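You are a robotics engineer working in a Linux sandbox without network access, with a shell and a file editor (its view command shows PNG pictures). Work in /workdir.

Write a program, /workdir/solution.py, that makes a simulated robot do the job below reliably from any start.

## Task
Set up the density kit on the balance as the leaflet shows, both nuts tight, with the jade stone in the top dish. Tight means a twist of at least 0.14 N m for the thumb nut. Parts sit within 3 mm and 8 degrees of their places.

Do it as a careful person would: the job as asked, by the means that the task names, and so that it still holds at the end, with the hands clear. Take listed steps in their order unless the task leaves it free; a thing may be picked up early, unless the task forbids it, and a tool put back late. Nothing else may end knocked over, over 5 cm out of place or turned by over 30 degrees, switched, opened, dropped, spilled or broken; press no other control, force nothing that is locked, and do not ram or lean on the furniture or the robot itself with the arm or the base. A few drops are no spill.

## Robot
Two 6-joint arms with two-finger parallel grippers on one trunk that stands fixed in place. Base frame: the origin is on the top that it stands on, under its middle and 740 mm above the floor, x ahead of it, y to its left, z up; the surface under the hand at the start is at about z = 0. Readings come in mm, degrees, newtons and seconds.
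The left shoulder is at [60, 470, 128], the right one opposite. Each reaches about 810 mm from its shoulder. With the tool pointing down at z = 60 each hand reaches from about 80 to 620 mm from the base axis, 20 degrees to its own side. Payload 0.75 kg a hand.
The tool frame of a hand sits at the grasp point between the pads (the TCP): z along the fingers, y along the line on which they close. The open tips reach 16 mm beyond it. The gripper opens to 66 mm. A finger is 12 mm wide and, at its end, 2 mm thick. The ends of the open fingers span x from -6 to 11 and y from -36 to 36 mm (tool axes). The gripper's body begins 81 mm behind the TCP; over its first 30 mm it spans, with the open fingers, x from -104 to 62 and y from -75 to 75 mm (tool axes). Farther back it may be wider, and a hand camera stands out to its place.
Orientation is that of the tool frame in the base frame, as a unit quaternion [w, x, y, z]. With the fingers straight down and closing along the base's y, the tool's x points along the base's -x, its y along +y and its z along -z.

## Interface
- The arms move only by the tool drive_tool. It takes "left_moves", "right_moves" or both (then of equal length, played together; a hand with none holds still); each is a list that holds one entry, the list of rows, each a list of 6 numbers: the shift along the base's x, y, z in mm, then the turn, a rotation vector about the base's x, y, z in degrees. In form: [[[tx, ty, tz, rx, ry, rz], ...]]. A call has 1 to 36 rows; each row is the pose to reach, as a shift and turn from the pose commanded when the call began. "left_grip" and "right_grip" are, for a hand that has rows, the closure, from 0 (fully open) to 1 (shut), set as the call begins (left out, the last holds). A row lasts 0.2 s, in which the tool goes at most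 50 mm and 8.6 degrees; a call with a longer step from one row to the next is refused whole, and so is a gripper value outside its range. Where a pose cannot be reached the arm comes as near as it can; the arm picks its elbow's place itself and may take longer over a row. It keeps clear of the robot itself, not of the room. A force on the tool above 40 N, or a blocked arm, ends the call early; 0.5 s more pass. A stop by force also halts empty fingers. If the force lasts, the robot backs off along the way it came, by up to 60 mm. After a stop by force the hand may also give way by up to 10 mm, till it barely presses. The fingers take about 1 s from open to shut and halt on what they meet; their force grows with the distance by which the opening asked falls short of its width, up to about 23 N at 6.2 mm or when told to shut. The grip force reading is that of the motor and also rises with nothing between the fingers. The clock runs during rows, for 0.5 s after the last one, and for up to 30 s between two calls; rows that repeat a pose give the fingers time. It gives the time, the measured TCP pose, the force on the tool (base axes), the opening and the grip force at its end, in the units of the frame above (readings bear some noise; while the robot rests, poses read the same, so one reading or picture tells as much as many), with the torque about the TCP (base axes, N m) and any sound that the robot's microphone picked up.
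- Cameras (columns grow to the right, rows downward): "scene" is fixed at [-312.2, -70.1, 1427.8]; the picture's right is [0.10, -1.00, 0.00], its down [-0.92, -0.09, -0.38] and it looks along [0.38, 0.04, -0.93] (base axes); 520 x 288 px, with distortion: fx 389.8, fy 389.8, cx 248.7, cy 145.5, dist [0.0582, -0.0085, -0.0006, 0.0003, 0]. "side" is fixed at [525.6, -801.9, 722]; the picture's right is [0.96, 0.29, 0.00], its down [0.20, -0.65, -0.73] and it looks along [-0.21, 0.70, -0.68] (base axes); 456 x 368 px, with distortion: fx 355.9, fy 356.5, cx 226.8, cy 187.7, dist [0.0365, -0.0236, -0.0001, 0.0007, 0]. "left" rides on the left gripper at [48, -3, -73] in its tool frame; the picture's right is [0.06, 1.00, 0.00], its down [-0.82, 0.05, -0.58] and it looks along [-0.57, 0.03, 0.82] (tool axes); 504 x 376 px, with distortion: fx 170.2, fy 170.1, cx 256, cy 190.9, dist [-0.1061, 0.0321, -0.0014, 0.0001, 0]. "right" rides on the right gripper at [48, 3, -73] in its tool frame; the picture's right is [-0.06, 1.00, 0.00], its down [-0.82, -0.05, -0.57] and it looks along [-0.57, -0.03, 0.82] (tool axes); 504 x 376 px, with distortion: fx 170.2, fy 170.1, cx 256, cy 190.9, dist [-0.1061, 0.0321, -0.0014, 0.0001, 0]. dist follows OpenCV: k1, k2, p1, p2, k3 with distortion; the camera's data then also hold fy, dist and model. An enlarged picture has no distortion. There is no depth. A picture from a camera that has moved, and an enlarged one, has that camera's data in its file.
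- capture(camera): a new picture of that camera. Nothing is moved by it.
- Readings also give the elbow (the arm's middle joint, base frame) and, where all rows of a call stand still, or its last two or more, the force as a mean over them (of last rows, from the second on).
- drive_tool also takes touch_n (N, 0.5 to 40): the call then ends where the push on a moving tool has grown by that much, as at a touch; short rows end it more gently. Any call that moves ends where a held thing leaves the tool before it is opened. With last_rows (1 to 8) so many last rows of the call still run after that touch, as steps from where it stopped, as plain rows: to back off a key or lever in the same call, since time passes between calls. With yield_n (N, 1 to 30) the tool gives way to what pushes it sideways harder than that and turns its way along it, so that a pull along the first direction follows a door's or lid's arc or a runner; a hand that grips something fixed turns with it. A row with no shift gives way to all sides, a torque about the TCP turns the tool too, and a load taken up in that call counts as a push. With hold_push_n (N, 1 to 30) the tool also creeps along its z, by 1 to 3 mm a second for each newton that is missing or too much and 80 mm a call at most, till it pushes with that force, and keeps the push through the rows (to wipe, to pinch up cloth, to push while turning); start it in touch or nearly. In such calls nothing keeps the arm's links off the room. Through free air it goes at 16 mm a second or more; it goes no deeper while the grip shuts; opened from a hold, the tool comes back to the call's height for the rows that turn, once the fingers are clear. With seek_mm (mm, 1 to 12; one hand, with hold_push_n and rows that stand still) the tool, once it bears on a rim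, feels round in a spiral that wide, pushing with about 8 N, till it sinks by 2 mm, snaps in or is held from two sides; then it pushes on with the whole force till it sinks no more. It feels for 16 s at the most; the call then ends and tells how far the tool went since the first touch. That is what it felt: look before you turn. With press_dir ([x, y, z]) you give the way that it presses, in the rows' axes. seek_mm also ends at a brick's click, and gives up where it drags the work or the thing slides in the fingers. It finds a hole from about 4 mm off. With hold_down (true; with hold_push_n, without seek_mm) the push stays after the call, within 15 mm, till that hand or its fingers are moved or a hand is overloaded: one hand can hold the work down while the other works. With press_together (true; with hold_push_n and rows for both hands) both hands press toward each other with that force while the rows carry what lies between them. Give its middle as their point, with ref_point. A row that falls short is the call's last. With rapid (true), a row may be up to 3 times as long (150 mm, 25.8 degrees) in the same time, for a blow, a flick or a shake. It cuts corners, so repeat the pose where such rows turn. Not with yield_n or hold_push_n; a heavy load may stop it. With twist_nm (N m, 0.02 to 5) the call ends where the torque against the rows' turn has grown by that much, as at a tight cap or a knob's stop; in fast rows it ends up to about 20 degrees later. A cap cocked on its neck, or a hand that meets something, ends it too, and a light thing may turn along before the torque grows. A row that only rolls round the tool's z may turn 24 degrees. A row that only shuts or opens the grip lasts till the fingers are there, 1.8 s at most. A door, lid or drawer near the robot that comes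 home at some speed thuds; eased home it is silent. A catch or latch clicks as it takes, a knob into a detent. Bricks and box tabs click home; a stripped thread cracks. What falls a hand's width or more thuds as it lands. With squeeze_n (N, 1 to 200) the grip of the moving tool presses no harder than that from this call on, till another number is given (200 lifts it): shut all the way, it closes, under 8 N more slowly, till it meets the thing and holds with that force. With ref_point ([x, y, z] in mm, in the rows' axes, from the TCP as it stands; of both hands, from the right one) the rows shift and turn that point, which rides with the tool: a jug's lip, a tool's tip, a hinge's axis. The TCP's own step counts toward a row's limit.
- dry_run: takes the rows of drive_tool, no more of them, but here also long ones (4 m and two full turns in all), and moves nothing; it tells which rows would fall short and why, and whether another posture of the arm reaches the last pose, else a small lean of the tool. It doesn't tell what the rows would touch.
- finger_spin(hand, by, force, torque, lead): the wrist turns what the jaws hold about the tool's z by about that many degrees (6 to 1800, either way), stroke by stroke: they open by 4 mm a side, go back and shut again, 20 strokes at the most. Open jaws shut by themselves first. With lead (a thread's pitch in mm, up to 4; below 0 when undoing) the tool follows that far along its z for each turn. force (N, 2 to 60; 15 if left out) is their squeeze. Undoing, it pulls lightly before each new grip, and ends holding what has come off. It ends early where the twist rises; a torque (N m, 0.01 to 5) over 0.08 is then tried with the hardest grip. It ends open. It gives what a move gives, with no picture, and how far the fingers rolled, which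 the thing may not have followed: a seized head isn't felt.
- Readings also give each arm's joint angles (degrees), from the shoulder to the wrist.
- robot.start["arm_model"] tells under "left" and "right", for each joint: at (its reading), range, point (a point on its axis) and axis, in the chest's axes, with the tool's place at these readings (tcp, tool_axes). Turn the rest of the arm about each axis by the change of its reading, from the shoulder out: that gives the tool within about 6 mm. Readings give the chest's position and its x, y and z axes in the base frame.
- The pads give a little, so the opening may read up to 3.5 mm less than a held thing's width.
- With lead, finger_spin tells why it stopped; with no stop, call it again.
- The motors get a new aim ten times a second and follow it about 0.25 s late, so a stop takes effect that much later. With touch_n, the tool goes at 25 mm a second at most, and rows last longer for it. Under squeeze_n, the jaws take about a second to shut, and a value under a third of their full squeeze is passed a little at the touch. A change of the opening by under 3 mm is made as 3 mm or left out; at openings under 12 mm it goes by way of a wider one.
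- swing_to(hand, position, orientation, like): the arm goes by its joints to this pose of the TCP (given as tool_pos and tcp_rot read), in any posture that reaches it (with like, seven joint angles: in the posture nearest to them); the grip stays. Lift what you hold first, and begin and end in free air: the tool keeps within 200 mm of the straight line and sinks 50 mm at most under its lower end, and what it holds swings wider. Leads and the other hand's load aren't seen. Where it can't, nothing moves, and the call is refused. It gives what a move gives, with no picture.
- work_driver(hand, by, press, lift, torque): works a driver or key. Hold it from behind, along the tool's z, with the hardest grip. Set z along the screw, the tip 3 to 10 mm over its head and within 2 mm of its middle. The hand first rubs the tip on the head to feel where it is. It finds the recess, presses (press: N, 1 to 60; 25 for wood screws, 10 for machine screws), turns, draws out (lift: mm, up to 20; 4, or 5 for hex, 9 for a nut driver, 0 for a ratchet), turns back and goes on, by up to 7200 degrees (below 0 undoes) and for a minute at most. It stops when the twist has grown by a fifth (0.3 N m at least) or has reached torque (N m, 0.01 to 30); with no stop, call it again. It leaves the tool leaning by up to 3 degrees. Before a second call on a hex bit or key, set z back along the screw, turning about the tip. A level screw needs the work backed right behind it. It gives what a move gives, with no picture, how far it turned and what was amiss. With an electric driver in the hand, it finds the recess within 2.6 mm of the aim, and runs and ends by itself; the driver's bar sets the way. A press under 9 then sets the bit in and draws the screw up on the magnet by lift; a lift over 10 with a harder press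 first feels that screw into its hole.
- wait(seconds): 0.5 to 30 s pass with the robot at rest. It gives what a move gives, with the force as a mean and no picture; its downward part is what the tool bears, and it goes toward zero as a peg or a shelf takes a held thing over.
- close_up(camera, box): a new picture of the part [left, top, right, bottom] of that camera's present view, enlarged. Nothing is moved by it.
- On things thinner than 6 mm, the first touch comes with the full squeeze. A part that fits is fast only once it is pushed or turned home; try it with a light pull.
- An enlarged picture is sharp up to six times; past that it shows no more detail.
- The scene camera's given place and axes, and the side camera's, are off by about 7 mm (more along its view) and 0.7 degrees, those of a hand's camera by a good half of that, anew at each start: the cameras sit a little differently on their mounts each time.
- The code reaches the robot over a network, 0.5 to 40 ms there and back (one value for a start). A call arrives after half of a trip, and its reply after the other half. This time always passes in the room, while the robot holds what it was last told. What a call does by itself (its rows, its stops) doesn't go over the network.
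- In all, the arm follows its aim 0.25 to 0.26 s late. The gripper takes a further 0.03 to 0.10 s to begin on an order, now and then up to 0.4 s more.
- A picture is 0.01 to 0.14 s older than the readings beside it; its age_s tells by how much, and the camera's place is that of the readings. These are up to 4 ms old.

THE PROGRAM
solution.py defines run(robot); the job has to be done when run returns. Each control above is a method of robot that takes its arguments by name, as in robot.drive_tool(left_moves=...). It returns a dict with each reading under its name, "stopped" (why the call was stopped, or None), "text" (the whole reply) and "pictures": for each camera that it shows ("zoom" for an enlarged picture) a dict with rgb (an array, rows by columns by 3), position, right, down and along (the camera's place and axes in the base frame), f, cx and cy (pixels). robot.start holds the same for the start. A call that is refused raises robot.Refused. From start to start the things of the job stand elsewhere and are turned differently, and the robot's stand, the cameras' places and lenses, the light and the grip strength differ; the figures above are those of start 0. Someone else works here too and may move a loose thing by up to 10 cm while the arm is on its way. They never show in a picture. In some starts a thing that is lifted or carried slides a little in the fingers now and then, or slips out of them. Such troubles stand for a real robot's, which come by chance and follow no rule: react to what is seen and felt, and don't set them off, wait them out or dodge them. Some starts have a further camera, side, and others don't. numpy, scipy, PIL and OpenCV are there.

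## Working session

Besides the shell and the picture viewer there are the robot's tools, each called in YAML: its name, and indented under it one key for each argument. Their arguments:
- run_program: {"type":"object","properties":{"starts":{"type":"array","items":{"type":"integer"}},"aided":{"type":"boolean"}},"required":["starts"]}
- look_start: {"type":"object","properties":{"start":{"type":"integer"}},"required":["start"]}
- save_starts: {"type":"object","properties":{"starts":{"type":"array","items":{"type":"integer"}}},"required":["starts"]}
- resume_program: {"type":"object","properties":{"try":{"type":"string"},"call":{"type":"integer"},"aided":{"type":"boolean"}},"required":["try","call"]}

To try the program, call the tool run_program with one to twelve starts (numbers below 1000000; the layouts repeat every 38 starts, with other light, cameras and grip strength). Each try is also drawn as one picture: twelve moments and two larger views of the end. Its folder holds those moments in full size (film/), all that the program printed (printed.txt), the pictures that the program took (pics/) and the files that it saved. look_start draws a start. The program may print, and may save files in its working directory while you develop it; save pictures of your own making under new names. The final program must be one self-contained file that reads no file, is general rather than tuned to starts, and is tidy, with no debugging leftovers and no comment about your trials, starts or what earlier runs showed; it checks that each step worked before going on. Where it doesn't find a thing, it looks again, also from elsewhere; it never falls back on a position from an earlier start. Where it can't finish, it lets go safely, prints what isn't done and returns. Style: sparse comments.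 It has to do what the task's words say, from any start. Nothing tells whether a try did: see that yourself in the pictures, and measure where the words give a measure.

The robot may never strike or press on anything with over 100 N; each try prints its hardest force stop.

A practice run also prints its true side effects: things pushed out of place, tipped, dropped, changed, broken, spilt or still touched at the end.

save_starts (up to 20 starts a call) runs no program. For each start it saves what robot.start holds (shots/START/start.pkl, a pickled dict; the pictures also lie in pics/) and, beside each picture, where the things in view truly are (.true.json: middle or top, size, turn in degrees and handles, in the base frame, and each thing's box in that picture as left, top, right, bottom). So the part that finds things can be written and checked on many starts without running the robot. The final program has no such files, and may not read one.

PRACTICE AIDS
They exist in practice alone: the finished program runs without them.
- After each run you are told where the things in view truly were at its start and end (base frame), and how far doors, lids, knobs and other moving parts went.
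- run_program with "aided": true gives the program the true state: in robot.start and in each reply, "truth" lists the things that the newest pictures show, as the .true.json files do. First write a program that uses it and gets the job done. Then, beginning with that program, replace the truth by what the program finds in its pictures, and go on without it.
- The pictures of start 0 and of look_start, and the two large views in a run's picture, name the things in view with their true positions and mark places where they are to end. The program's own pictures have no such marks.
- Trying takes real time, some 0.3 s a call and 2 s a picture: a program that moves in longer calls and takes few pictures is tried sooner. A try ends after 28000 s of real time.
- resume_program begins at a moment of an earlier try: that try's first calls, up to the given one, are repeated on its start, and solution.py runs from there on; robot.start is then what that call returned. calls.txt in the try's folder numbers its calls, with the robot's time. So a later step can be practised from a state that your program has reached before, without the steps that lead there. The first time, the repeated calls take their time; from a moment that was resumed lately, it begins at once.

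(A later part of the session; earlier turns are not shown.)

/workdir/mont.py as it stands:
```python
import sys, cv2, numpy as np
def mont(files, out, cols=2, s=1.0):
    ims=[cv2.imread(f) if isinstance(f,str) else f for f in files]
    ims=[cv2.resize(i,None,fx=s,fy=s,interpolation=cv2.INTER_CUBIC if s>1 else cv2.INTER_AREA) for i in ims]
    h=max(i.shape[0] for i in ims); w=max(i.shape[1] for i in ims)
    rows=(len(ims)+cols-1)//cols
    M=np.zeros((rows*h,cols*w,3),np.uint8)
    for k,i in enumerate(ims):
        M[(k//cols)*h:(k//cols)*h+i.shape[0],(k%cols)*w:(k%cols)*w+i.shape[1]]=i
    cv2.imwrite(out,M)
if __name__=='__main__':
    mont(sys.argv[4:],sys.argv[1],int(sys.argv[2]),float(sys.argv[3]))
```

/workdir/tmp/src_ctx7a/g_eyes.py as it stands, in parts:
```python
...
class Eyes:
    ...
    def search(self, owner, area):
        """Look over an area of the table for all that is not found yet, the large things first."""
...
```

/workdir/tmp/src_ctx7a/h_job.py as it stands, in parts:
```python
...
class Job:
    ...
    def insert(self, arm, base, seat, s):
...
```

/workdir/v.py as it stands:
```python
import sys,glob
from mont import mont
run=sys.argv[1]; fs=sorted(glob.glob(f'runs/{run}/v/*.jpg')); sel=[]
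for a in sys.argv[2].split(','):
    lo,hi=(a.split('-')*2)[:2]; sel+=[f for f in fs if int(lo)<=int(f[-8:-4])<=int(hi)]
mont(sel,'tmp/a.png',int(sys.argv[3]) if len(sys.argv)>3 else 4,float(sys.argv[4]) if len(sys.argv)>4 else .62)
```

View /workdir/tmp/a.png

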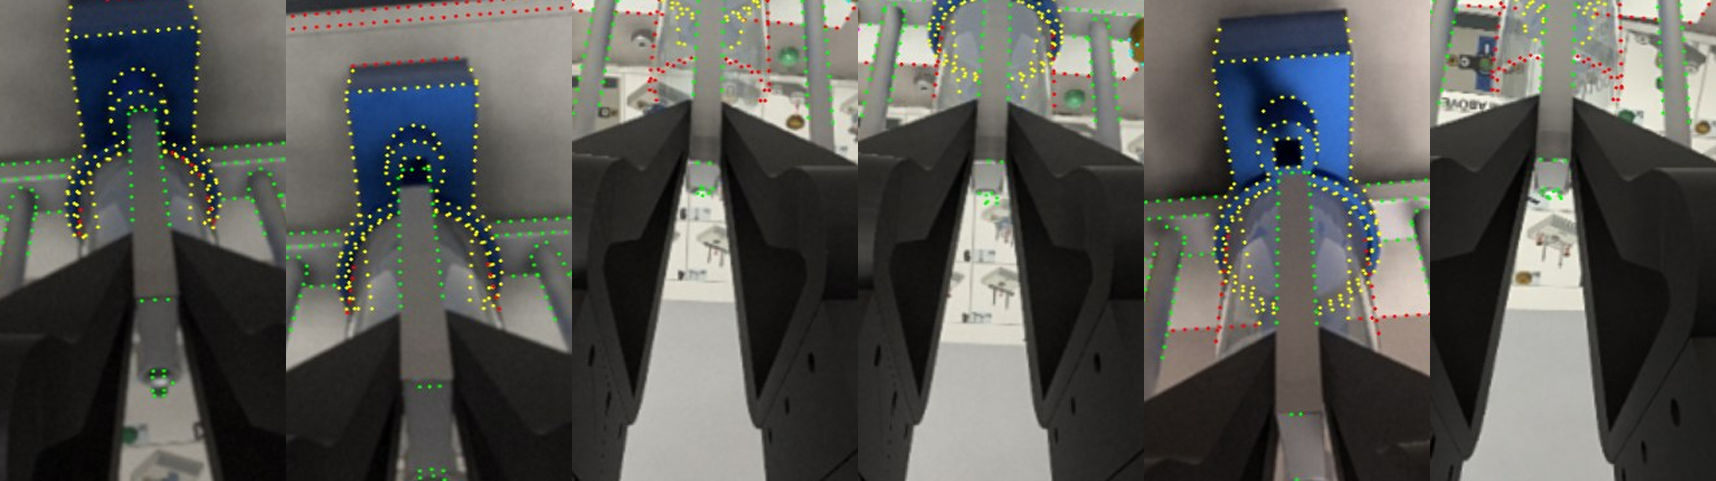

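```bash
cd /workdir; cat > lg.sh <<'E'
#!/bin/bash
# lg.sh run from to
grep -v "    fit" /workdir/runs/$1/log.txt | grep -E "^ *[0-9]+ +[0-9]+ " | awk -v a=$2 -v b=$3 '$1>=a && $1<=b' | grep -v CHECKPOINT | cut -c1-${4:-140}
E
chmod +x lg.sh; grep -E "TROUBLE|STOPPED|SOUND" runs/014_start{0,3,4,8,13,18}/log.txt | sed 's/runs.014_//; s/.log.txt//' | cut -c1-190
```

```text
start0: 101   515 STOPPED stopped in row 7 (left hand): the held thing left the tool; the commanded pose is now the measured one
start0: 101   515 TROUBLE Trouble('the left arm was stopped: stopped in row 7 (left hand): the held thing left the tool; the commanded pose is now the measured one') slide<draw_out<pick<fetc
start0: 335  1726 TROUBLE Trouble('the post does not go in') insert<mount<advance
start0: 346  1761 TROUBLE Trouble('the post is not where it was') still_there<pick<fetch<mount<advance
start0: 378  1839 TROUBLE Trouble('the right hand does not see the post') hand_over<fetch<mount<advance
start0: 378  1839 TROUBLE Trouble('there is no place to put the post down') stow<clear_hands
start0: 378  1839 TROUBLE Trouble('there is no place to put the post down') stow<clear_hands
start0: 378  1839 TROUBLE Trouble('there is no place to put the post down') stow<clear_hands
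start0: 378  1840 TROUBLE Trouble('there is no place to put the post down') stow<clear_hands
start0: 378  1840 TROUBLE Trouble('there is no place to put the post down') stow<clear_hands
start3: 482  2188 STOPPED stopped in row 3 (right hand): the torque grew by the amount asked; the commanded pose is now the measured one
start3: 651  3586 STOPPED stopped in row 12 (right hand): the held thing left the tool; the commanded pose is now the measured one
start4: 338  1434 TROUBLE Trouble('the thermometer has been moved') pick<fetch<mount<advance
start4: 565  2474 STOPPED stopped in row 6 (right hand): the torque grew by the amount asked; the commanded pose is now the measured one
start4: 715  3939 STOPPED stopped in row 17 (right hand): the torque grew by the amount asked; the commanded pose is now the measured one
start8: 560  1843 TROUBLE Trouble('the nut is not seen on its stud') screw<mount<advance
start8: 572  1878 STOPPED stopped in row 8 (right hand): the torque grew by the amount asked; the commanded pose is now the measured one
start8: 641  2469 STOPPED stopped in row 13 (right hand): the held thing left the tool; the commanded pose is now the measured one
start8: 821  4048 TROUBLE Trouble('the nut is not seen on its stud') screw<mount<advance
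start8: 833  4143 STOPPED stopped in row 13 (right hand): the torque grew by the amount asked; the commanded pose is now the measured one
start8: 836  4173 STOPPED stopped in row 5 (right hand): the held thing left the tool; the commanded pose is now the measured one
start13: 256   972 TROUBLE Trouble('the weight is not where it was') still_there<pick<fetch<mount<advance
start13: 583  2371 STOPPED stopped in row 28 (right hand): the torque grew by the amount asked; the commanded pose is now the measured one
start13: 730  3974 STOPPED stopped in row 3 (right hand): the torque grew by the amount asked; the commanded pose is now the measured one
start13: 759  4138 STOPPED stopped in row 7 (right hand): the held thing left the tool; the commanded pose is now the measured one
start13: 759  4138 TROUBLE Trouble('the right arm was stopped: stopped in row 7 (right hand): the held thing left the tool; the commanded pose is now the measured one') go<insert<mount<advan
start13: 858  4317 TROUBLE Trouble('the nut is not to be found') mount<advance
start13: 957  4487 TROUBLE Trouble('the nut is not to be found') mount<advance
start13:1056  4643 TROUBLE Trouble('the nut is not to be found') mount<advance
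start13:1155  4816 TROUBLE Trouble('the nut is not to be found') mount<advance
start13:1254  4982 TROUBLE Trouble('the nut is not to be found') mount<advance
start13:1353  5140 TROUBLE Trouble('the nut is not to be found') mount<advance
start18: 324  1539 TROUBLE Trouble('the post does not go in') insert<mount<advance
start18: 346  1580 TROUBLE Trouble('the post is not where it was') still_there<pick<fetch<mount<advance
start18: 357  1602 TROUBLE Trouble('no grip brings the post to its place') fetch<mount<advance
start18: 361  1608 TROUBLE Trouble('no grip brings the post to its place') fetch<mount<advance
start18: 363  1610 TROUBLE Trouble('no grip brings the post to its place') fetch<mount<advance
start18: 365  1612 TROUBLE Trouble('no grip brings the post to its place') fetch<mount<advance
start18: 367  1614 TROUBLE Trouble('no grip brings the post to its place') fetch<mount<advance
```

```bash
cd /workdir; ./lg.sh 014_start0 88 150; echo; ./lg.sh 014_start0 335 378;  python3 v.py 014_start0 337-378 5 0.45
```

```text
  90   478 confirm> frame [ -0.2   0.   -0.2  -0.    0.2 179.9]
  90   478 === STEP (2, 'weight') clock 163.2
  90   479 pick left weight tilt 40 q [-36.  38.  83. -48.  44.  86.]
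  96   502 settle> True [-0.3   1.19 -1.51  0.22  0.23 -0.24]
  99   508 settle> True [ 0.89 -0.72  0.21 -0.08 -0.09  0.18]
  99   508 close_on [-0.67  0.86  0.29 -0.18 -0.08 -0.08]
 100   511 close_on> width 22.8
 101   515 STOPPED stopped in row 7 (left hand): the held thing left the tool; the commanded pose is now the measured one
 101   515 TROUBLE Trouble('the left arm was stopped: stopped in row 7 (left hand): the held thing left the tool; the commanded pose is now 
 101   515 lose weight
 103   520 === STEP (2, 'weight') clock 189.4
 103   521 pick right weight tilt 50 q [  24.    3.  154.   93.   45. -149.]
 109   544 settle> True [-0.54  0.52 -1.42 -0.17  0.2   0.31]
 112   552 settle> True [-0.13  0.   -0.53  0.16 -0.16 -0.19]
 112   552 close_on [ 0.44  0.19  0.33  0.25 -0.16  0.  ]
 113   555 close_on> width 22.5
 115   563 insert right weight q [ 77.  51.  49. -47.  97. 110.]
 118   603     CATCH UP weight 0.32 -> 0.62 n48 [ 1.77 -0.03 -3.61  0.15 -0.32  0.  ]
 118   603 see_seat> miss [2.15 0.22] h 30.0 yaw -0.0 tilt 0.2 sd [1.2 0.3 0.4] F [-2.6, -11.2, -1.0]
 119   606 see_seat> miss [0.77 0.03] h 30.5 yaw 0.0 tilt 0.2 sd [0.6 0.2 0.2] F [-2.6, -11.2, -1.0]
 122   619 see_seat> miss [-0.49 -0.07] h 13.7 yaw -0.0 tilt 0.4 sd [0.4 0.1 0.2] F [-0.4, -2.0, 0.3]
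 124   628 see_seat> miss [ 0.15 -0.6 ] h 6.1 yaw -0.0 tilt 0.1 sd [0.4 0.1 0.2] F [0.2, 0.6, 1.4]
 126   637 see_seat> miss [ 0.38 -0.45] h -0.1 yaw -0.0 tilt 0.1 sd [0.3 0.1 0.2] F [0.3, 1.7, 1.0]
 126   637 sink> -0.1
 130   649     CATCH UP frame 0.31 -> 0.55 n483 [-0.47  0.26  0.51  0.33  3.32 -0.02]
 130   649 see_kit> frame [ 0.32 -0.06 -0.02 -0.88 -3.46  0.04]
 130   649     CATCH UP weight 0.72 -> 0.76 n94 [ 1.77 -1.   -1.25 -0.03  0.52 -0.01]
 130   649 confirm> weight [  -1.7   -1.    -1.2    0.5    0.3 -120. ]
 130   649 === STEP (3, 'weight') clock 249.6
 130   649 look_down right [459.  50.]
 137   668   FOUND weight right 0.62 [456.  52.  -0.] yaw 0
 137   668 searched right missing []
 137   669 pick right weight tilt 40 q [ 44.  51.  58.  38.  48. -66.]
 142   684 settle> True [ 0.21  1.11 -1.5   0.07 -0.02 -0.08]
 145   691 settle> True [-0.56 -0.13 -0.07  0.02  0.24  0.14]
 145   691 close_on [ 0.14  0.51 -0.03 -0.27 -0.02  0.04]
 146   693 close_on> width 22.8
 148   700 insert right weight q [ 36.   3. 122.  47.  42. -85.]
 150   717 see_seat> miss [0.37 0.93] h 29.6 yaw -0.0 tilt 0.7 sd [0.5 0.2 0.3] F [5.0, 3.7, -2.7]

 335  1726 TROUBLE Trouble('the post does not go in') insert<mount<advance
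 335  1726 stow post
 335  1726 put_down [390. 210.   0.]
 337  1739     CATCH UP post 0.53 -> 0.59 n116 [ 0.07  3.69 -0.92  1.92 -0.07 -0.25]
 338  1744 settle> True [-1.01 -0.74  0.83 -0.1  -0.15 -0.22]
 342  1754 === STEP (6, 'post') clock 673.0
 342  1755 pick left post tilt 40 q [-52.   7. 122.  57.  38. -95.]
 346  1761 lose post
 346  1761 TROUBLE Trouble('the post is not where it was') still_there<pick<fetch<mount<advance
 348  1765 === STEP (6, 'post') clock 679.9
 348  1765 look_down left [390. 210.]
 355  1779   FOUND post left 0.49 [456. 197.   4.] yaw -97
 355  1779 searched left missing []
 355  1780 pick left post tilt 0 q [-36.  30.  89.  -0.  62. -28.]
 358  1790     CATCH UP post 0.36 -> 0.43 n93 [-5.19 -3.07 -9.08  1.44  2.06 -1.76]
 361  1796     CATCH UP post 0.39 -> 0.51 n103 [-0.37 20.84 10.15  0.21  2.04  3.81]
 362  1800 settle> True [ 0.3   0.86 -1.02  0.16  0.07  0.22]
 365  1805 settle> True [-0.7   0.24 -0.08 -0.14 -0.04 -0.18]
 365  1805 close_on [ 0.72  0.23  0.04  0.14 -0.03  0.18]
 366  1808 close_on> width 6.9
 368  1812     CATCH UP post 0.40 -> 0.49 n122 [-0.11  3.28  1.18  8.83  0.41  1.  ]
 368  1812 hand_over [225.08  90.9  214.51]
 378  1839 TROUBLE Trouble('the right hand does not see the post') hand_over<fetch<mount<advance
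 378  1839 stow post
 378  1839 TROUBLE Trouble('there is no place to put the post down') stow<clear_hands
 378  1839 stow post
 378  1839 TROUBLE Trouble('there is no place to put the post down') stow<clear_hands
 378  1839 stow post
 378  1839 TROUBLE Trouble('there is no place to put the post down') stow<clear_hands
 378  1839 stow post
 378  1840 TROUBLE Trouble('there is no place to put the post down') stow<clear_hands
 378  1840 stow post
 378  1840 TROUBLE Trouble('there is no place to put the post down') stow<clear_hands
 378  1840 END clock 733.1 cpu 123
```

View /workdir/tmp/a.png

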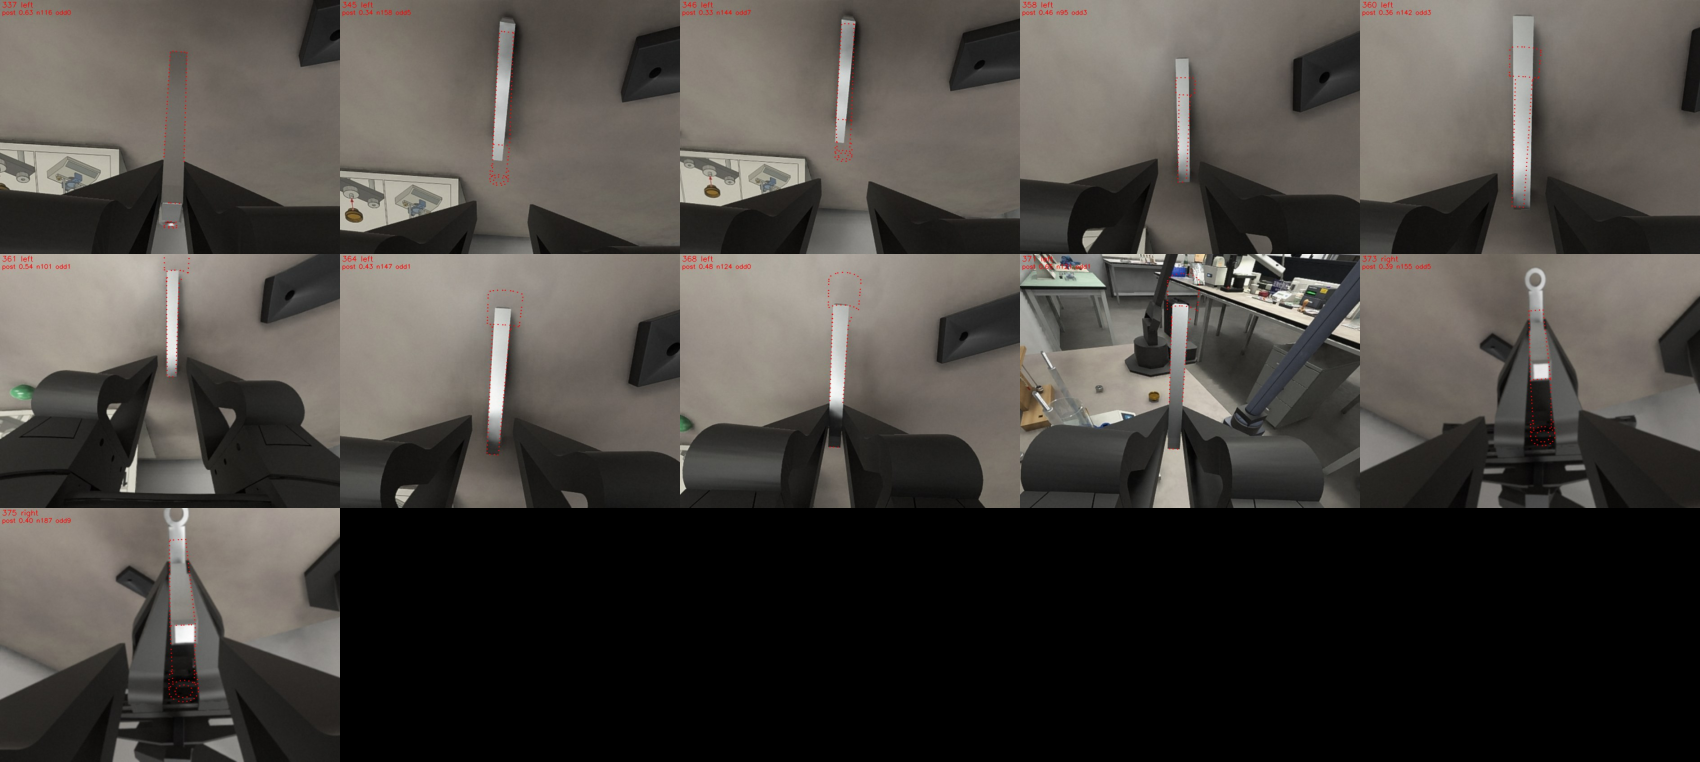

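```bash
cd /workdir; grep -E "left the tool" runs/01[1-3]*/log.txt | grep STOPPED | sed 's/runs.//; s/.log.txt//' | cut -c1-110; ./lg.sh 014_start13 742 860 | grep -v "settle"; sed -n 750,760p runs/014_start13/calls.txt; ls runs/014_start13/film runs/014_start13/pics | head -20; cat runs/014_start13/printed.txt | tail -12 | cut -c1-200
```

```text
011_start18: 224   986 STOPPED stopped in row 8 (right hand): the held thing left the tool; the commanded pose
011_start18: 234  1045 STOPPED stopped in row 3 (right hand): the held thing left the tool; the commanded pose
011_start18: 245  1090 STOPPED stopped in row 3 (right hand): the held thing left the tool; the commanded pose
011_start18: 253  1127 STOPPED stopped in row 21 (right hand): the held thing left the tool; the commanded pos
011_start18: 263  1168 STOPPED stopped in row 20 (right hand): the held thing left the tool; the commanded pos
011_start18: 271  1204 STOPPED stopped in row 19 (right hand): the held thing left the tool; the commanded pos
011_start18: 279  1251 STOPPED stopped in row 22 (right hand): the held thing left the tool; the commanded pos
011_start4: 301  1320 STOPPED stopped in row 15 (right hand): the held thing left the tool; the commanded pose
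011_start4: 311  1353 STOPPED stopped in row 5 (right hand): the held thing left the tool; the commanded pose 
012_start10:  94   197 STOPPED stopped in row 7 (left hand): the held thing left the tool; the commanded pose 
 742  4064 swivel> 0..5 went 4 twist 0.22 w 20.7 F [9.0, 9.8, 3.1] 
 743  4076 swivel> 5..10 went 5 twist 0.25 w 20.7 F [10.5, 9.5, 2.4] 
 747  4094 see_kit> frame [ 0.09 -0.05 -0.86 -0.14 -0.2  -1.59]
 747  4094     CATCH UP nut 0.57 -> 0.62 n127 [ 0.37 -0.47 -0.19 -1.28 -1.64 -0.01]
 747  4094 confirm> nut [ 0.8 -0.2 -0.4 -1.2 -2.1 30. ]
 747  4094 === STEP (10, 'nut') clock 1495.5
 747  4095 pick right nut tilt 0 q [ 39.  20. 105.  -0.  55. -21.]
 755  4118 close_on [-0.04 -0.14 -1.05  0.03 -0.22  0.06]
 756  4121 close_on> width 20.7
 758  4129 insert right nut q [  52.   20.   65.   -1.   94. -123.]
 759  4138 STOPPED stopped in row 7 (right hand): the held thing left the tool; the commanded pose is now the measured one
 759  4138 TROUBLE Trouble('the right arm was stopped: stopped in row 7 (right hand): the held thing left the tool; the commanded pose is no
 759  4138 lose nut
 761  4144 === STEP (10, 'nut') clock 1521.8
 761  4144 look_down right [ 378. -206.]
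 767  4155 searched right missing ['nut']
 777  4168 searched scene missing ['nut']
 777  4168 look_down left [400  80]
 783  4179 searched left missing ['nut']
 792  4188 searched scene missing ['nut']
 792  4188 look_down right [400 -80]
 799  4207 searched right missing ['nut']
 808  4217 searched scene missing ['nut']
 808  4217 look_down left [150  90]
 817  4235 searched left missing ['nut']
 817  4235 look_down right [150 -90]
 826  4255 searched right missing ['nut']
 826  4255 look_down left [430 330]
 835  4273 searched left missing ['nut']
 835  4273 look_down right [ 430 -330]
 844  4290 searched right missing ['nut']
 844  4290 look_down left [190 300]
 851  4302 searched left missing ['nut']
 851  4302 look_down right [ 190 -300]
 858  4317 searched right missing ['nut']
 858  4317 TROUBLE Trouble('the nut is not to be found') mount<advance
 860  4323 === STEP (10, 'nut') clock 1617.7
 860  4323 look_down right [ 378. -206.]
750 1504.7 s close_up
751 1507.0 s drive_tool
752 1507.2 s close_up
753 1509.2 s drive_tool
754 1509.4 s close_up
755 1511.3 s drive_tool
756 1512.6 s drive_tool
757 1515.1 s drive_tool
758 1515.3 s close_up
759 1518.4 s drive_tool
760 1519.7 s drive_tool
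runs/014_start13/film:
00_0s.png
01_62s.png
02_117s.png
03_194s.png
04_297s.png
05_459s.png
06_737s.png
07_928s.png
08_1149s.png
09_1423s.png
10_1754s.png
11_2101s.png

runs/014_start13/pics:
000_left.json
000_left.png
000_right.json
000_right.png
000_scene.json
Trouble: the weight is not where it was
Trouble: the right arm was stopped: stopped in row 7 (right hand): the held thing left the tool; the commanded pose is now the measured one
Trouble: the nut is not to be found
Trouble: the nut is not to be found
Trouble: the nut is not to be found
Trouble: the nut is not to be found
Trouble: the nut is not to be found
Trouble: the nut is not to be found
left [10, 11, 12, 13] clock 2100.7
```

```bash
cd /workdir; ls runs/014_start13/pics | grep png | awk -F_ '$1>=756 && $1<=802' | tr '\n' ' '; python3 - <<'E'
import sys; sys.path.insert(0,'/workdir')
from mont import mont
import glob,os
fs=[f for f in sorted(glob.glob('/workdir/runs/014_start13/pics/*.png'),key=lambda f:int(os.path.basename(f).split('_')[0])) if 758<=int(os.path.basename(f).split('_')[0])<=767]
mont(fs,'/workdir/tmp/a.png',3,1.0)
E
```

```text
760_zoom.png 766_zoom.png 772_zoom.png 779_zoom.png 789_zoom.png 800_zoom.png 
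```

View /workdir/tmp/a.png

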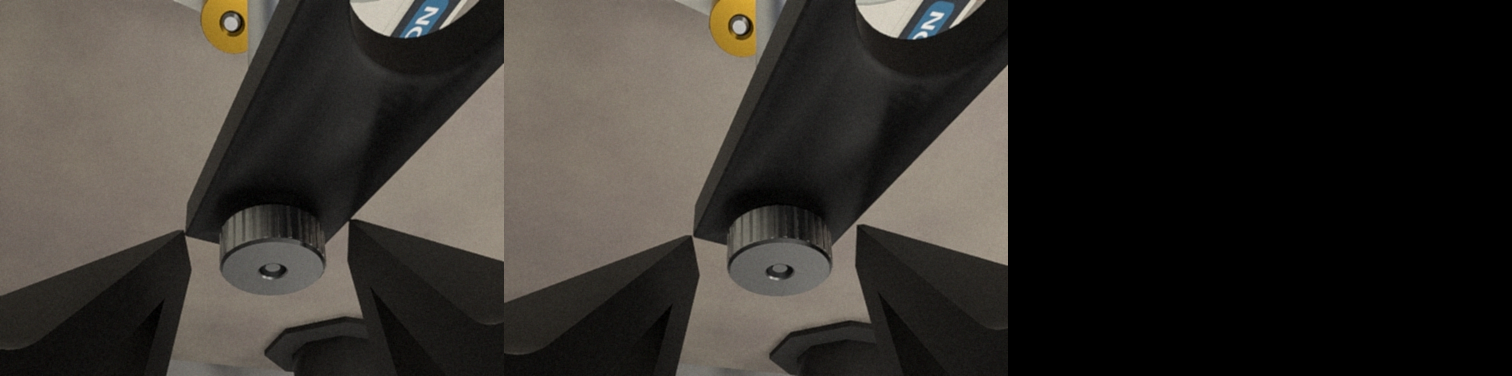

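```bash
cd /workdir; python3 - <<'E'
import sys; sys.path.insert(0,'/workdir')
from mont import mont
import glob,os,json
fs=[f for f in sorted(glob.glob('/workdir/runs/014_start13/pics/*.png'),key=lambda f:int(os.path.basename(f).split('_')[0])) if 800<=int(os.path.basename(f).split('_')[0])<=935]
print(len(fs),[os.path.basename(f)[:-4] for f in fs][:50])
mont(fs[7:19],'/workdir/tmp/a.png',4,0.8)
E
```

```text
86 ['800_zoom', '808_zoom', '812_zoom', '814_zoom', '816_zoom', '820_zoom', '826_zoom', '827_zoom', '828_zoom', '829_zoom', '831_zoom', '832_zoom', '833_zoom', '834_zoom', '835_zoom', '836_zoom', '837_zoom', '838_zoom', '839_zoom', '842_zoom', '843_zoom', '844_zoom', '845_zoom', '846_zoom', '847_zoom', '848_zoom', '849_zoom', '850_zoom', '851_zoom', '852_zoom', '853_zoom', '854_zoom', '858_zoom', '859_zoom', '860_zoom', '861_zoom', '862_zoom', '863_zoom', '864_zoom', '865_zoom', '866_zoom', '867_zoom', '868_zoom', '869_zoom', '870_zoom', '874_zoom', '875_zoom', '876_zoom', '877_zoom', '878_zoom']
```

View /workdir/tmp/a.png

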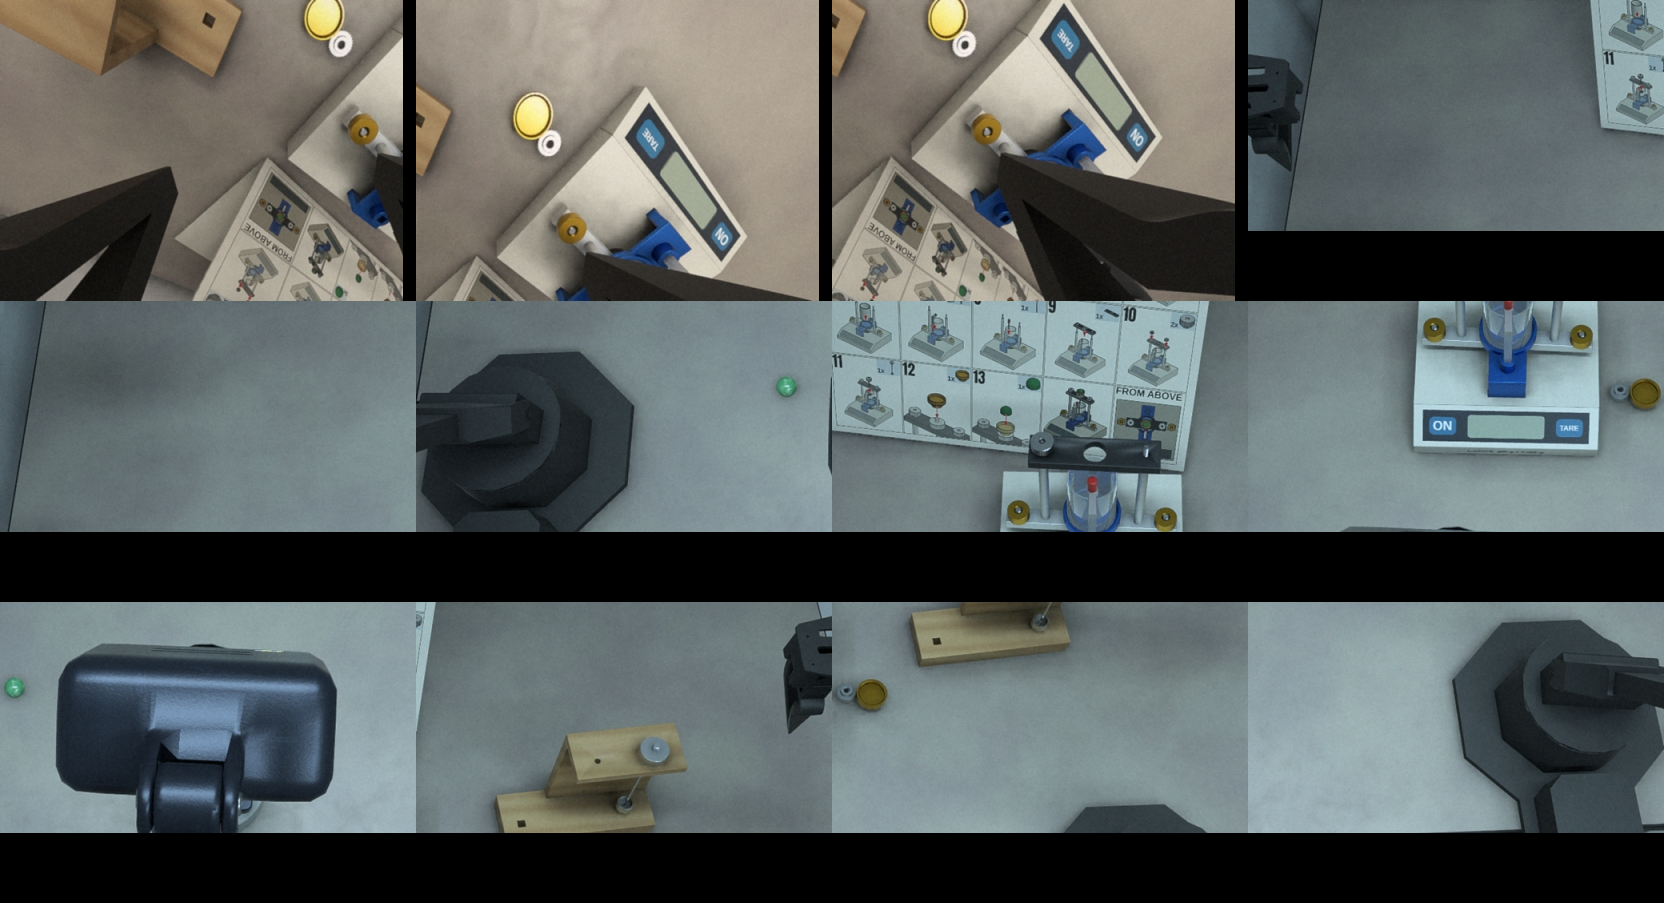

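```bash
cd /workdir; ./lg.sh 014_start4 334 352; grep -E "^ *(559|560|561|562|563|564|565|820|821) .*fit" runs/014_start8/log.txt | grep -E "nut" | cut -c1-120;  python3 v.py 014_start8 553,560,563,814,821,824 3 0.6; cp tmp/a.png tmp/b.png; python3 v.py 014_start4 334-346 4 0.5
```

```text
 334  1420 see_kit> frame [ 0.04 -0.21 -1.32  0.39  0.14 -2.09]
 334  1420 confirm> post [ 0.   0.  -0.1 -0.5 -0.1  0.2]
 334  1420 === STEP (7, 'thermometer') clock 651.2
 334  1421 pick right thermometer tilt 20 q [ 24.   2. 106.   3.  53.  -8.]
 338  1433     CATCH UP holder 0.18 -> 0.65 n558 [ -5.43 -29.52   0.01  -0.23   0.31   0.26]
 338  1434 TROUBLE Trouble('the thermometer has been moved') pick<fetch<mount<advance
 340  1439 === STEP (7, 'thermometer') clock 663.4
 340  1439 pick right thermometer tilt 20 q [ 26.  -3. 111.   2.  51.  -5.]
 345  1449 settle> True [-0.55  0.18 -0.58 -0.04  0.12  0.06]
 348  1455 settle> True [-0.18 -0.56  0.96  0.05  0.09 -0.28]
 348  1455 close_on [ 0.07 -0.41 -1.05  0.01  0.05  0.29]
 349  1458 close_on> width 8.6
 560  1843     fit nut 0.36 n202 odd 10.0 [ 1.54  0.15  0.6  -0.28  0.86 -0.06]
 565  1854     fit nut 0.67 n170 odd 6.4 [2.94 0.28 0.28 0.37 0.01 0.13]
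 821  4048     fit nut 0.12 n173 odd 0.8 [-0.34 -0.39 -0.48  0.1  -0.26 -0.01]
```

View /workdir/tmp/b.png

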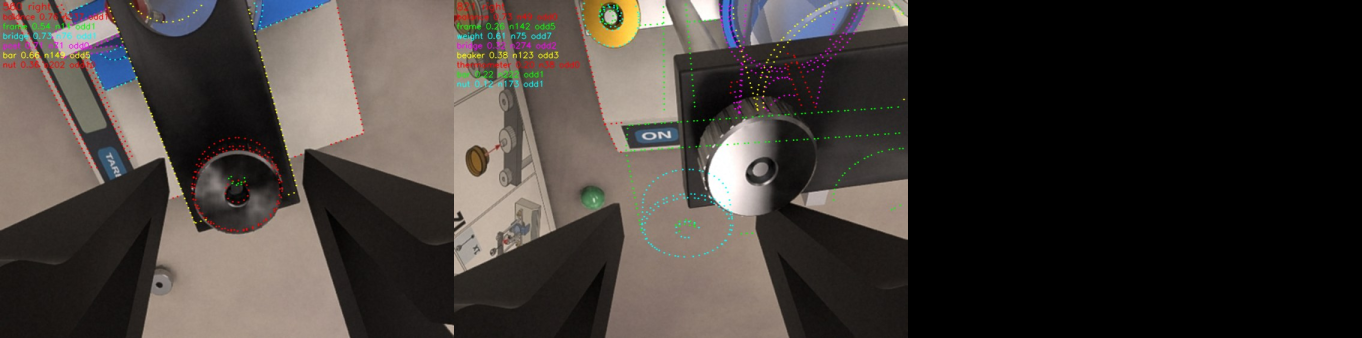

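```bash
cd /workdir; ./lg.sh 014_start8 546 575 150; echo ...; ./lg.sh 014_start8 798 842 150;
```

```text
 546  1757 see_seat> miss [0.76 0.36] h 11.9 yaw 0.0 tilt 0.1 sd [0.5 0.3 0.5] F [5.9, 8.2, 3.3]
 548  1764     CATCH UP frame 0.77 -> 0.88 n73 [-0.09  0.04 -0.55  0.06 -0.91 -0.03]
 548  1765 see_seat> miss [2.17 0.22] h 3.5 yaw 0.0 tilt 1.1 sd [0.3 0.2 0.5] F [5.2, 5.7, 3.0]
 551  1780 see_seat> miss [-0.67 -0.28] h 1.0 yaw 0.0 tilt 0.4 sd [0.2 0.1 0.4] F [-1.8, -0.4, 5.3]
 551  1780 sink> 1.0
 554  1824 swivel> 0..285 went 285 twist 0.02 w 21.0 F [4.1, 4.0, -0.1] 
 559  1841 swivel> 285..0 went 75 twist -0.04 w 35.9 F [5.9, 8.4, 3.9] 
 560  1843 see_kit> frame [-0.29  0.03 -0.71 -0.1  -1.05 -1.21]
 560  1843 TROUBLE Trouble('the nut is not seen on its stud') screw<mount<advance
 562  1847 === STEP (9, 'nut') clock 923.6
 562  1847 regrip 
 562  1848 pick right nut tilt 1 q [  53.   19.   67.    1.   95. -122.]
 567  1857 settle> True [-0.07  0.52  0.91  0.04 -0.07 -0.16]
 570  1863 settle> True [-0.04 -0.44 -0.47 -0.03  0.09  0.02]
 570  1863 close_on [ 0.02  0.43  0.47 -0.04 -0.09 -0.02]
 571  1866 close_on> width 20.6
 572  1878 STOPPED stopped in row 8 (right hand): the torque grew by the amount asked; the commanded pose is now the measured one
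 572  1878 swivel> 0..285 went 31 twist -0.05 w 20.6 F [1.0, 2.0, 3.8] stopped in row 8 (right hand): the torque grew by the amount asked; the command
 573  1884 swivel> 0..5 went 4 twist 0.05 w 20.6 F [-3.8, -3.8, -0.1] 
 574  1889 swivel> 5..10 went 5 twist 0.04 w 20.6 F [-4.1, -5.6, -0.9] 
 575  1895 swivel> 10..15 went 5 twist 0.01 w 20.6 F [-5.7, -6.8, -0.9] 
...
 798  3707 see_kit> frame [-0.05 -0.21 -0.71  0.13 -0.05 -1.8 ]
 798  3707 settle> True [-0.06 -0.02 -0.26  0.05 -0.07 -0.47]
 801  3763 swivel> 0..140 went 139 twist 0.27 w 20.6 F [-8.8, -11.7, -0.5] 
 802  3772 swivel> 0..5 went 4 twist 0.21 w 20.8 F [-9.5, -10.8, 0.3] 
 803  3782 swivel> 5..10 went 5 twist 0.17 w 21.0 F [-7.3, -9.3, 0.5] 
 804  3789 swivel> 10..15 went 0 twist -0.07 w 21.0 F [-4.2, -6.6, -4.5] 
 808  3847 swivel> 148..0 went 212 twist 0.03 w 35.9 F [-9.5, -7.2, -4.9] 
 809  3849 see_kit> frame [-0.05 -0.26 -0.69  0.22  0.11 -1.28]
 810  3853 settle> True [-0.29 -0.06  0.35 -0.27 -0.01 -0.15]
 813  3922 swivel> 0..140 went 139 twist 0.34 w 20.6 F [-2.7, -4.8, 0.7] 
 814  3930 swivel> 0..5 went 4 twist 0.24 w 20.8 F [-7.9, -11.4, -0.5] 
 815  3944 swivel> 5..10 went 6 twist 0.06 w 21.0 F [2.0, 0.4, 9.7] 
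 816  3954 swivel> 10..15 went 0 twist -0.03 w 21.0 F [-0.4, 0.3, 3.6] 
 820  4044 swivel> 149..0 went 211 twist -0.06 w 35.7 F [-7.1, -3.7, -3.7] 
 821  4048 see_kit> frame [-0.02 -0.29 -0.67  0.25  0.2  -1.09]
 821  4048 TROUBLE Trouble('the nut is not seen on its stud') screw<mount<advance
 823  4080 === STEP (10, 'nut') clock 1609.0
 823  4080 regrip 
 823  4081 pick right nut tilt 18 q [ 40.  29.  53.  15.  89. -59.]
 826  4096     CATCH UP nut 0.24 -> 0.62 n176 [-11.85  10.23   4.22  -0.14  -0.37   0.01]
 828  4102 settle> True [ 1.36 -0.74  0.1  -0.52  0.33 -0.12]
 831  4108 settle> True [ 0.56 -0.47 -0.19 -0.09  0.05  0.01]
 831  4108 close_on [ 0.58 -0.49  0.02 -0.07  0.08  0.01]
 832  4113 close_on> width 21.0
 833  4143 STOPPED stopped in row 13 (right hand): the torque grew by the amount asked; the commanded pose is now the measured one
 833  4143 swivel> 0..110 went 56 twist -0.02 w 19.7 F [3.1, 4.2, 1.6] stopped in row 13 (right hand): the torque grew by the amount asked; the comman
 834  4152 swivel> 0..5 went 4 twist 0.07 w 19.1 F [-4.3, -4.3, -0.7] 
 835  4160 swivel> 5..10 went 5 twist 0.12 w 18.9 F [-7.5, -6.4, -1.5] 
 836  4173 STOPPED stopped in row 5 (right hand): the held thing left the tool; the commanded pose is now the measured one
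 836  4173 swivel> 10..15 went 5 twist 0.01 w 0.0 F [-2.3, -3.6, -3.3] stopped in row 5 (right hand): the held thing left the tool; the commanded pose
 839  4190 swivel> 71..0 went 289 twist 0.00 w 35.9 F [-9.6, -7.2, -6.2] 
 840  4192 see_kit> frame [-0.07 -0.37 -0.69  0.08  0.17 -0.78]
 842  4202 settle> True [-0.47  0.65 -1.27 -0.04  0.24 -0.17]
```

```bash
cd /workdir; ./lg.sh 014_start8 842 880 150; python3 v.py 014_start8 809,821,826,829,840,849,853-868 4 0.55
```

```text
 842  4202 settle> True [-0.47  0.65 -1.27 -0.04  0.24 -0.17]
 844  4219 swivel> 0..5 went 4 twist 0.14 w 20.8 F [10.5, 7.9, 3.9] 
 845  4229 swivel> 5..10 went 5 twist 0.08 w 20.6 F [9.7, 6.9, 4.7] 
 846  4242 swivel> 10..15 went 5 twist 0.11 w 20.4 F [9.3, 7.1, 4.0] 
 847  4253 swivel> 15..20 went 5 twist 0.22 w 20.4 F [9.3, 7.8, 4.6] 
 848  4265 swivel> 20..25 went 4 twist 0.26 w 20.6 F [10.3, 7.2, 3.3] 
 852  4282 see_kit> frame [-0.08 -0.3  -0.64  0.04  0.13 -1.44]
 852  4282 confirm> nut [ -0.    0.   -0.1  -0.2  -0.1 -90. ]
 852  4282 === STEP (11, 'hanger') clock 1661.8
 852  4282 pick right hanger tilt 30 q [ 14. -17. 129.   1.  38.  -2.]
 857  4296 settle> True [-0.42 -1.33 -2.49  0.29  0.5  -0.02]
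 860  4304 settle> True [-0.95 -0.02 -0.37  0.01  0.    0.02]
 860  4304 close_on [ 0.98  0.24 -0.14 -0.02  0.   -0.01]
 861  4306 close_on> width 28.3
 865  4317 settle> True [ 0.32  0.73  0.61  0.04  0.05 -0.09]
 867  4322 insert right hanger q [ 56.   8.  89. -19.  59.  38.]
 869  4333 see_seat> miss [0.46 1.68] h 124.1 yaw 0.0 tilt 0.1 sd [0.4 0.2 0.5] F [6.0, 8.3, 6.1]
 870  4337 see_seat> miss [0.51 1.73] h 124.1 yaw 0.0 tilt 0.1 sd [0.3 0.1 0.4] F [6.0, 8.3, 6.1]
 873  4350 see_seat> miss [0.03 0.98] h 104.9 yaw 0.0 tilt 0.3 sd [0.2 0.1 0.4] F [5.3, 7.2, 5.6]
 875  4359 see_seat> miss [-0.16  0.06] h 97.5 yaw 0.0 tilt 0.2 sd [0.3 0.1 0.4] F [5.1, 8.3, 4.9]
```

View /workdir/tmp/a.png

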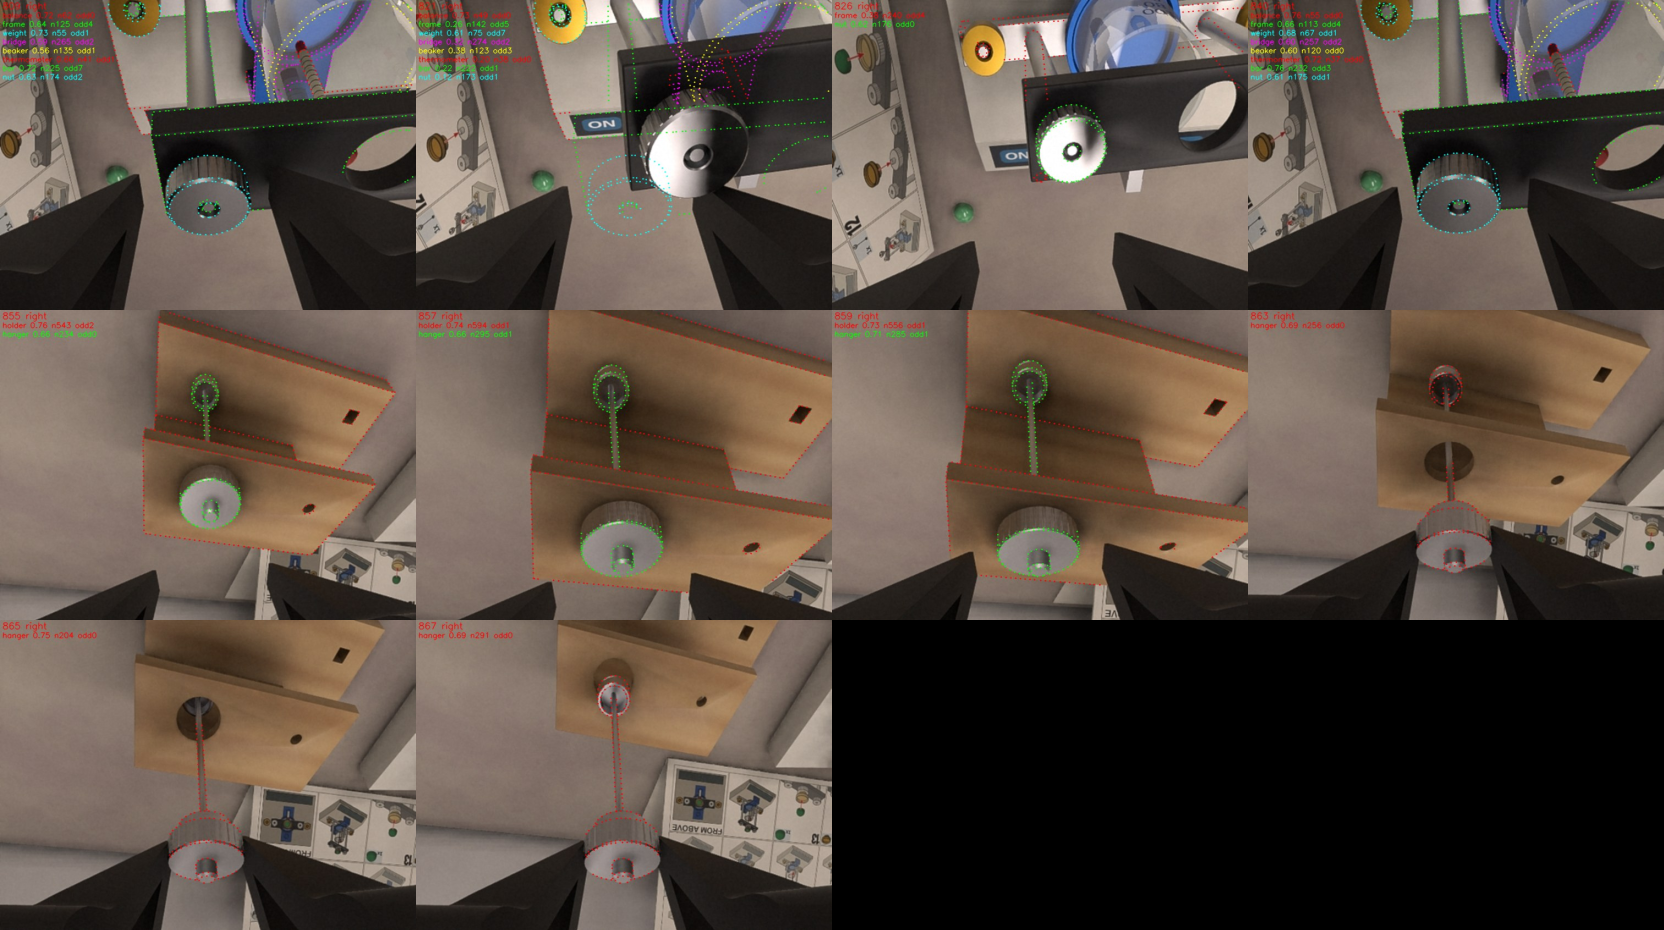

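```bash
cd /workdir; python3 - <<'E'
import re,glob
for f in sorted(glob.glob('runs/01[1-4]*/log.txt')):
    rows=[];tot=0;name=f[5:-8]
    def flush():
        global rows,tot
        if rows:
            free=[t for a,t,s,w in rows if a<1900]
            print(name,'tilt',tilt,'free %.2f..%.2f'%(min(free),max(free)) if free else '', 'early stops',sum(s for a,t,s,w in rows if a<1900),'|',' '.join('%d:%d%s'%(a,round(100*t),'S'*s+'x'*(w<15)) for a,t,s,w in rows if a>=1900)[:170])
        rows=[];tot=0
    tilt=''
    for l in open(f):
        m=re.search(r'swivel> (\d+)\.\.(\d+) went (-?\d+) twist (\S+) w (\S+)',l)
        if m and int(m[2])>int(m[1]): tot+=int(m[3]); rows.append((tot,float(m[4]),'stopped' in l,float(m[5])))
        if 'insert' in l and ' nut ' in l: flush(); tilt=last
        m=re.search(r'pick \w+ nut tilt (\d+)',l)
        if m: last=m[1]
    flush()
E
```

```text
012_start15 tilt 37 free -0.03..0.11 early stops 1 | 
012_start5 tilt 18 free -0.08..0.11 early stops 1 | 1902:12 2062:6 2176:-9S 2180:10 2185:16 2190:20 2195:26 2200:30
012_start9 tilt 30 free 0.02..0.12 early stops 0 | 
014_start13 tilt 30 free -0.10..0.08 early stops 1 | 1940:8 2080:0 2219:4 2359:12 2499:5 2639:1 2779:12 2913:16 2917:9 2920:2 2920:1 3059:9 3198:13 3337:11 3471:21 3476:15 3478:18 3478:8 3617:10 3756:5 3895:14 4035:18 4039:
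014_start3 tilt 0 free -0.02..0.09 early stops 0 | 2065:3 2215:-8S 2218:31 2224:28
014_start3 tilt 12 free -0.03..0.11 early stops 0 | 1970:2 2135:1 2300:13 2464:16 2468:15 2473:20 2478:23 2478:6 2642:19 2647:15 2652:14 2657:27 2657:12 2657:12 2657:8 2724:4Sx 2728:34 2733:29
014_start4 tilt 0 free 0.02..0.07 early stops 0 | 1995:5 2174:-11S 2178:12 2183:10 2188:20 2193:23 2198:29
014_start4 tilt 37 free -0.10..0.18 early stops 0 | 2029:9 2164:19 2168:14 2168:4 2168:0 2238:1S 2242:19 2247:18 2252:6 2257:11 2261:34 2266:30
014_start8 tilt 10 free -0.05..0.09 early stops 1 | 2039:6 2274:-4Sx 2279:9 2283:17 2288:29 2293:25
014_start8 tilt 18 free -0.01..0.10 early stops 0 | 1959:1 2099:6 2238:27 2242:21 2247:17 2247:-7 2386:34 2390:24 2396:6 2396:-3 2452:-2S 2456:7 2461:12 2466:1Sx 2470:14 2475:8 2480:11 2485:22 2489:26
```

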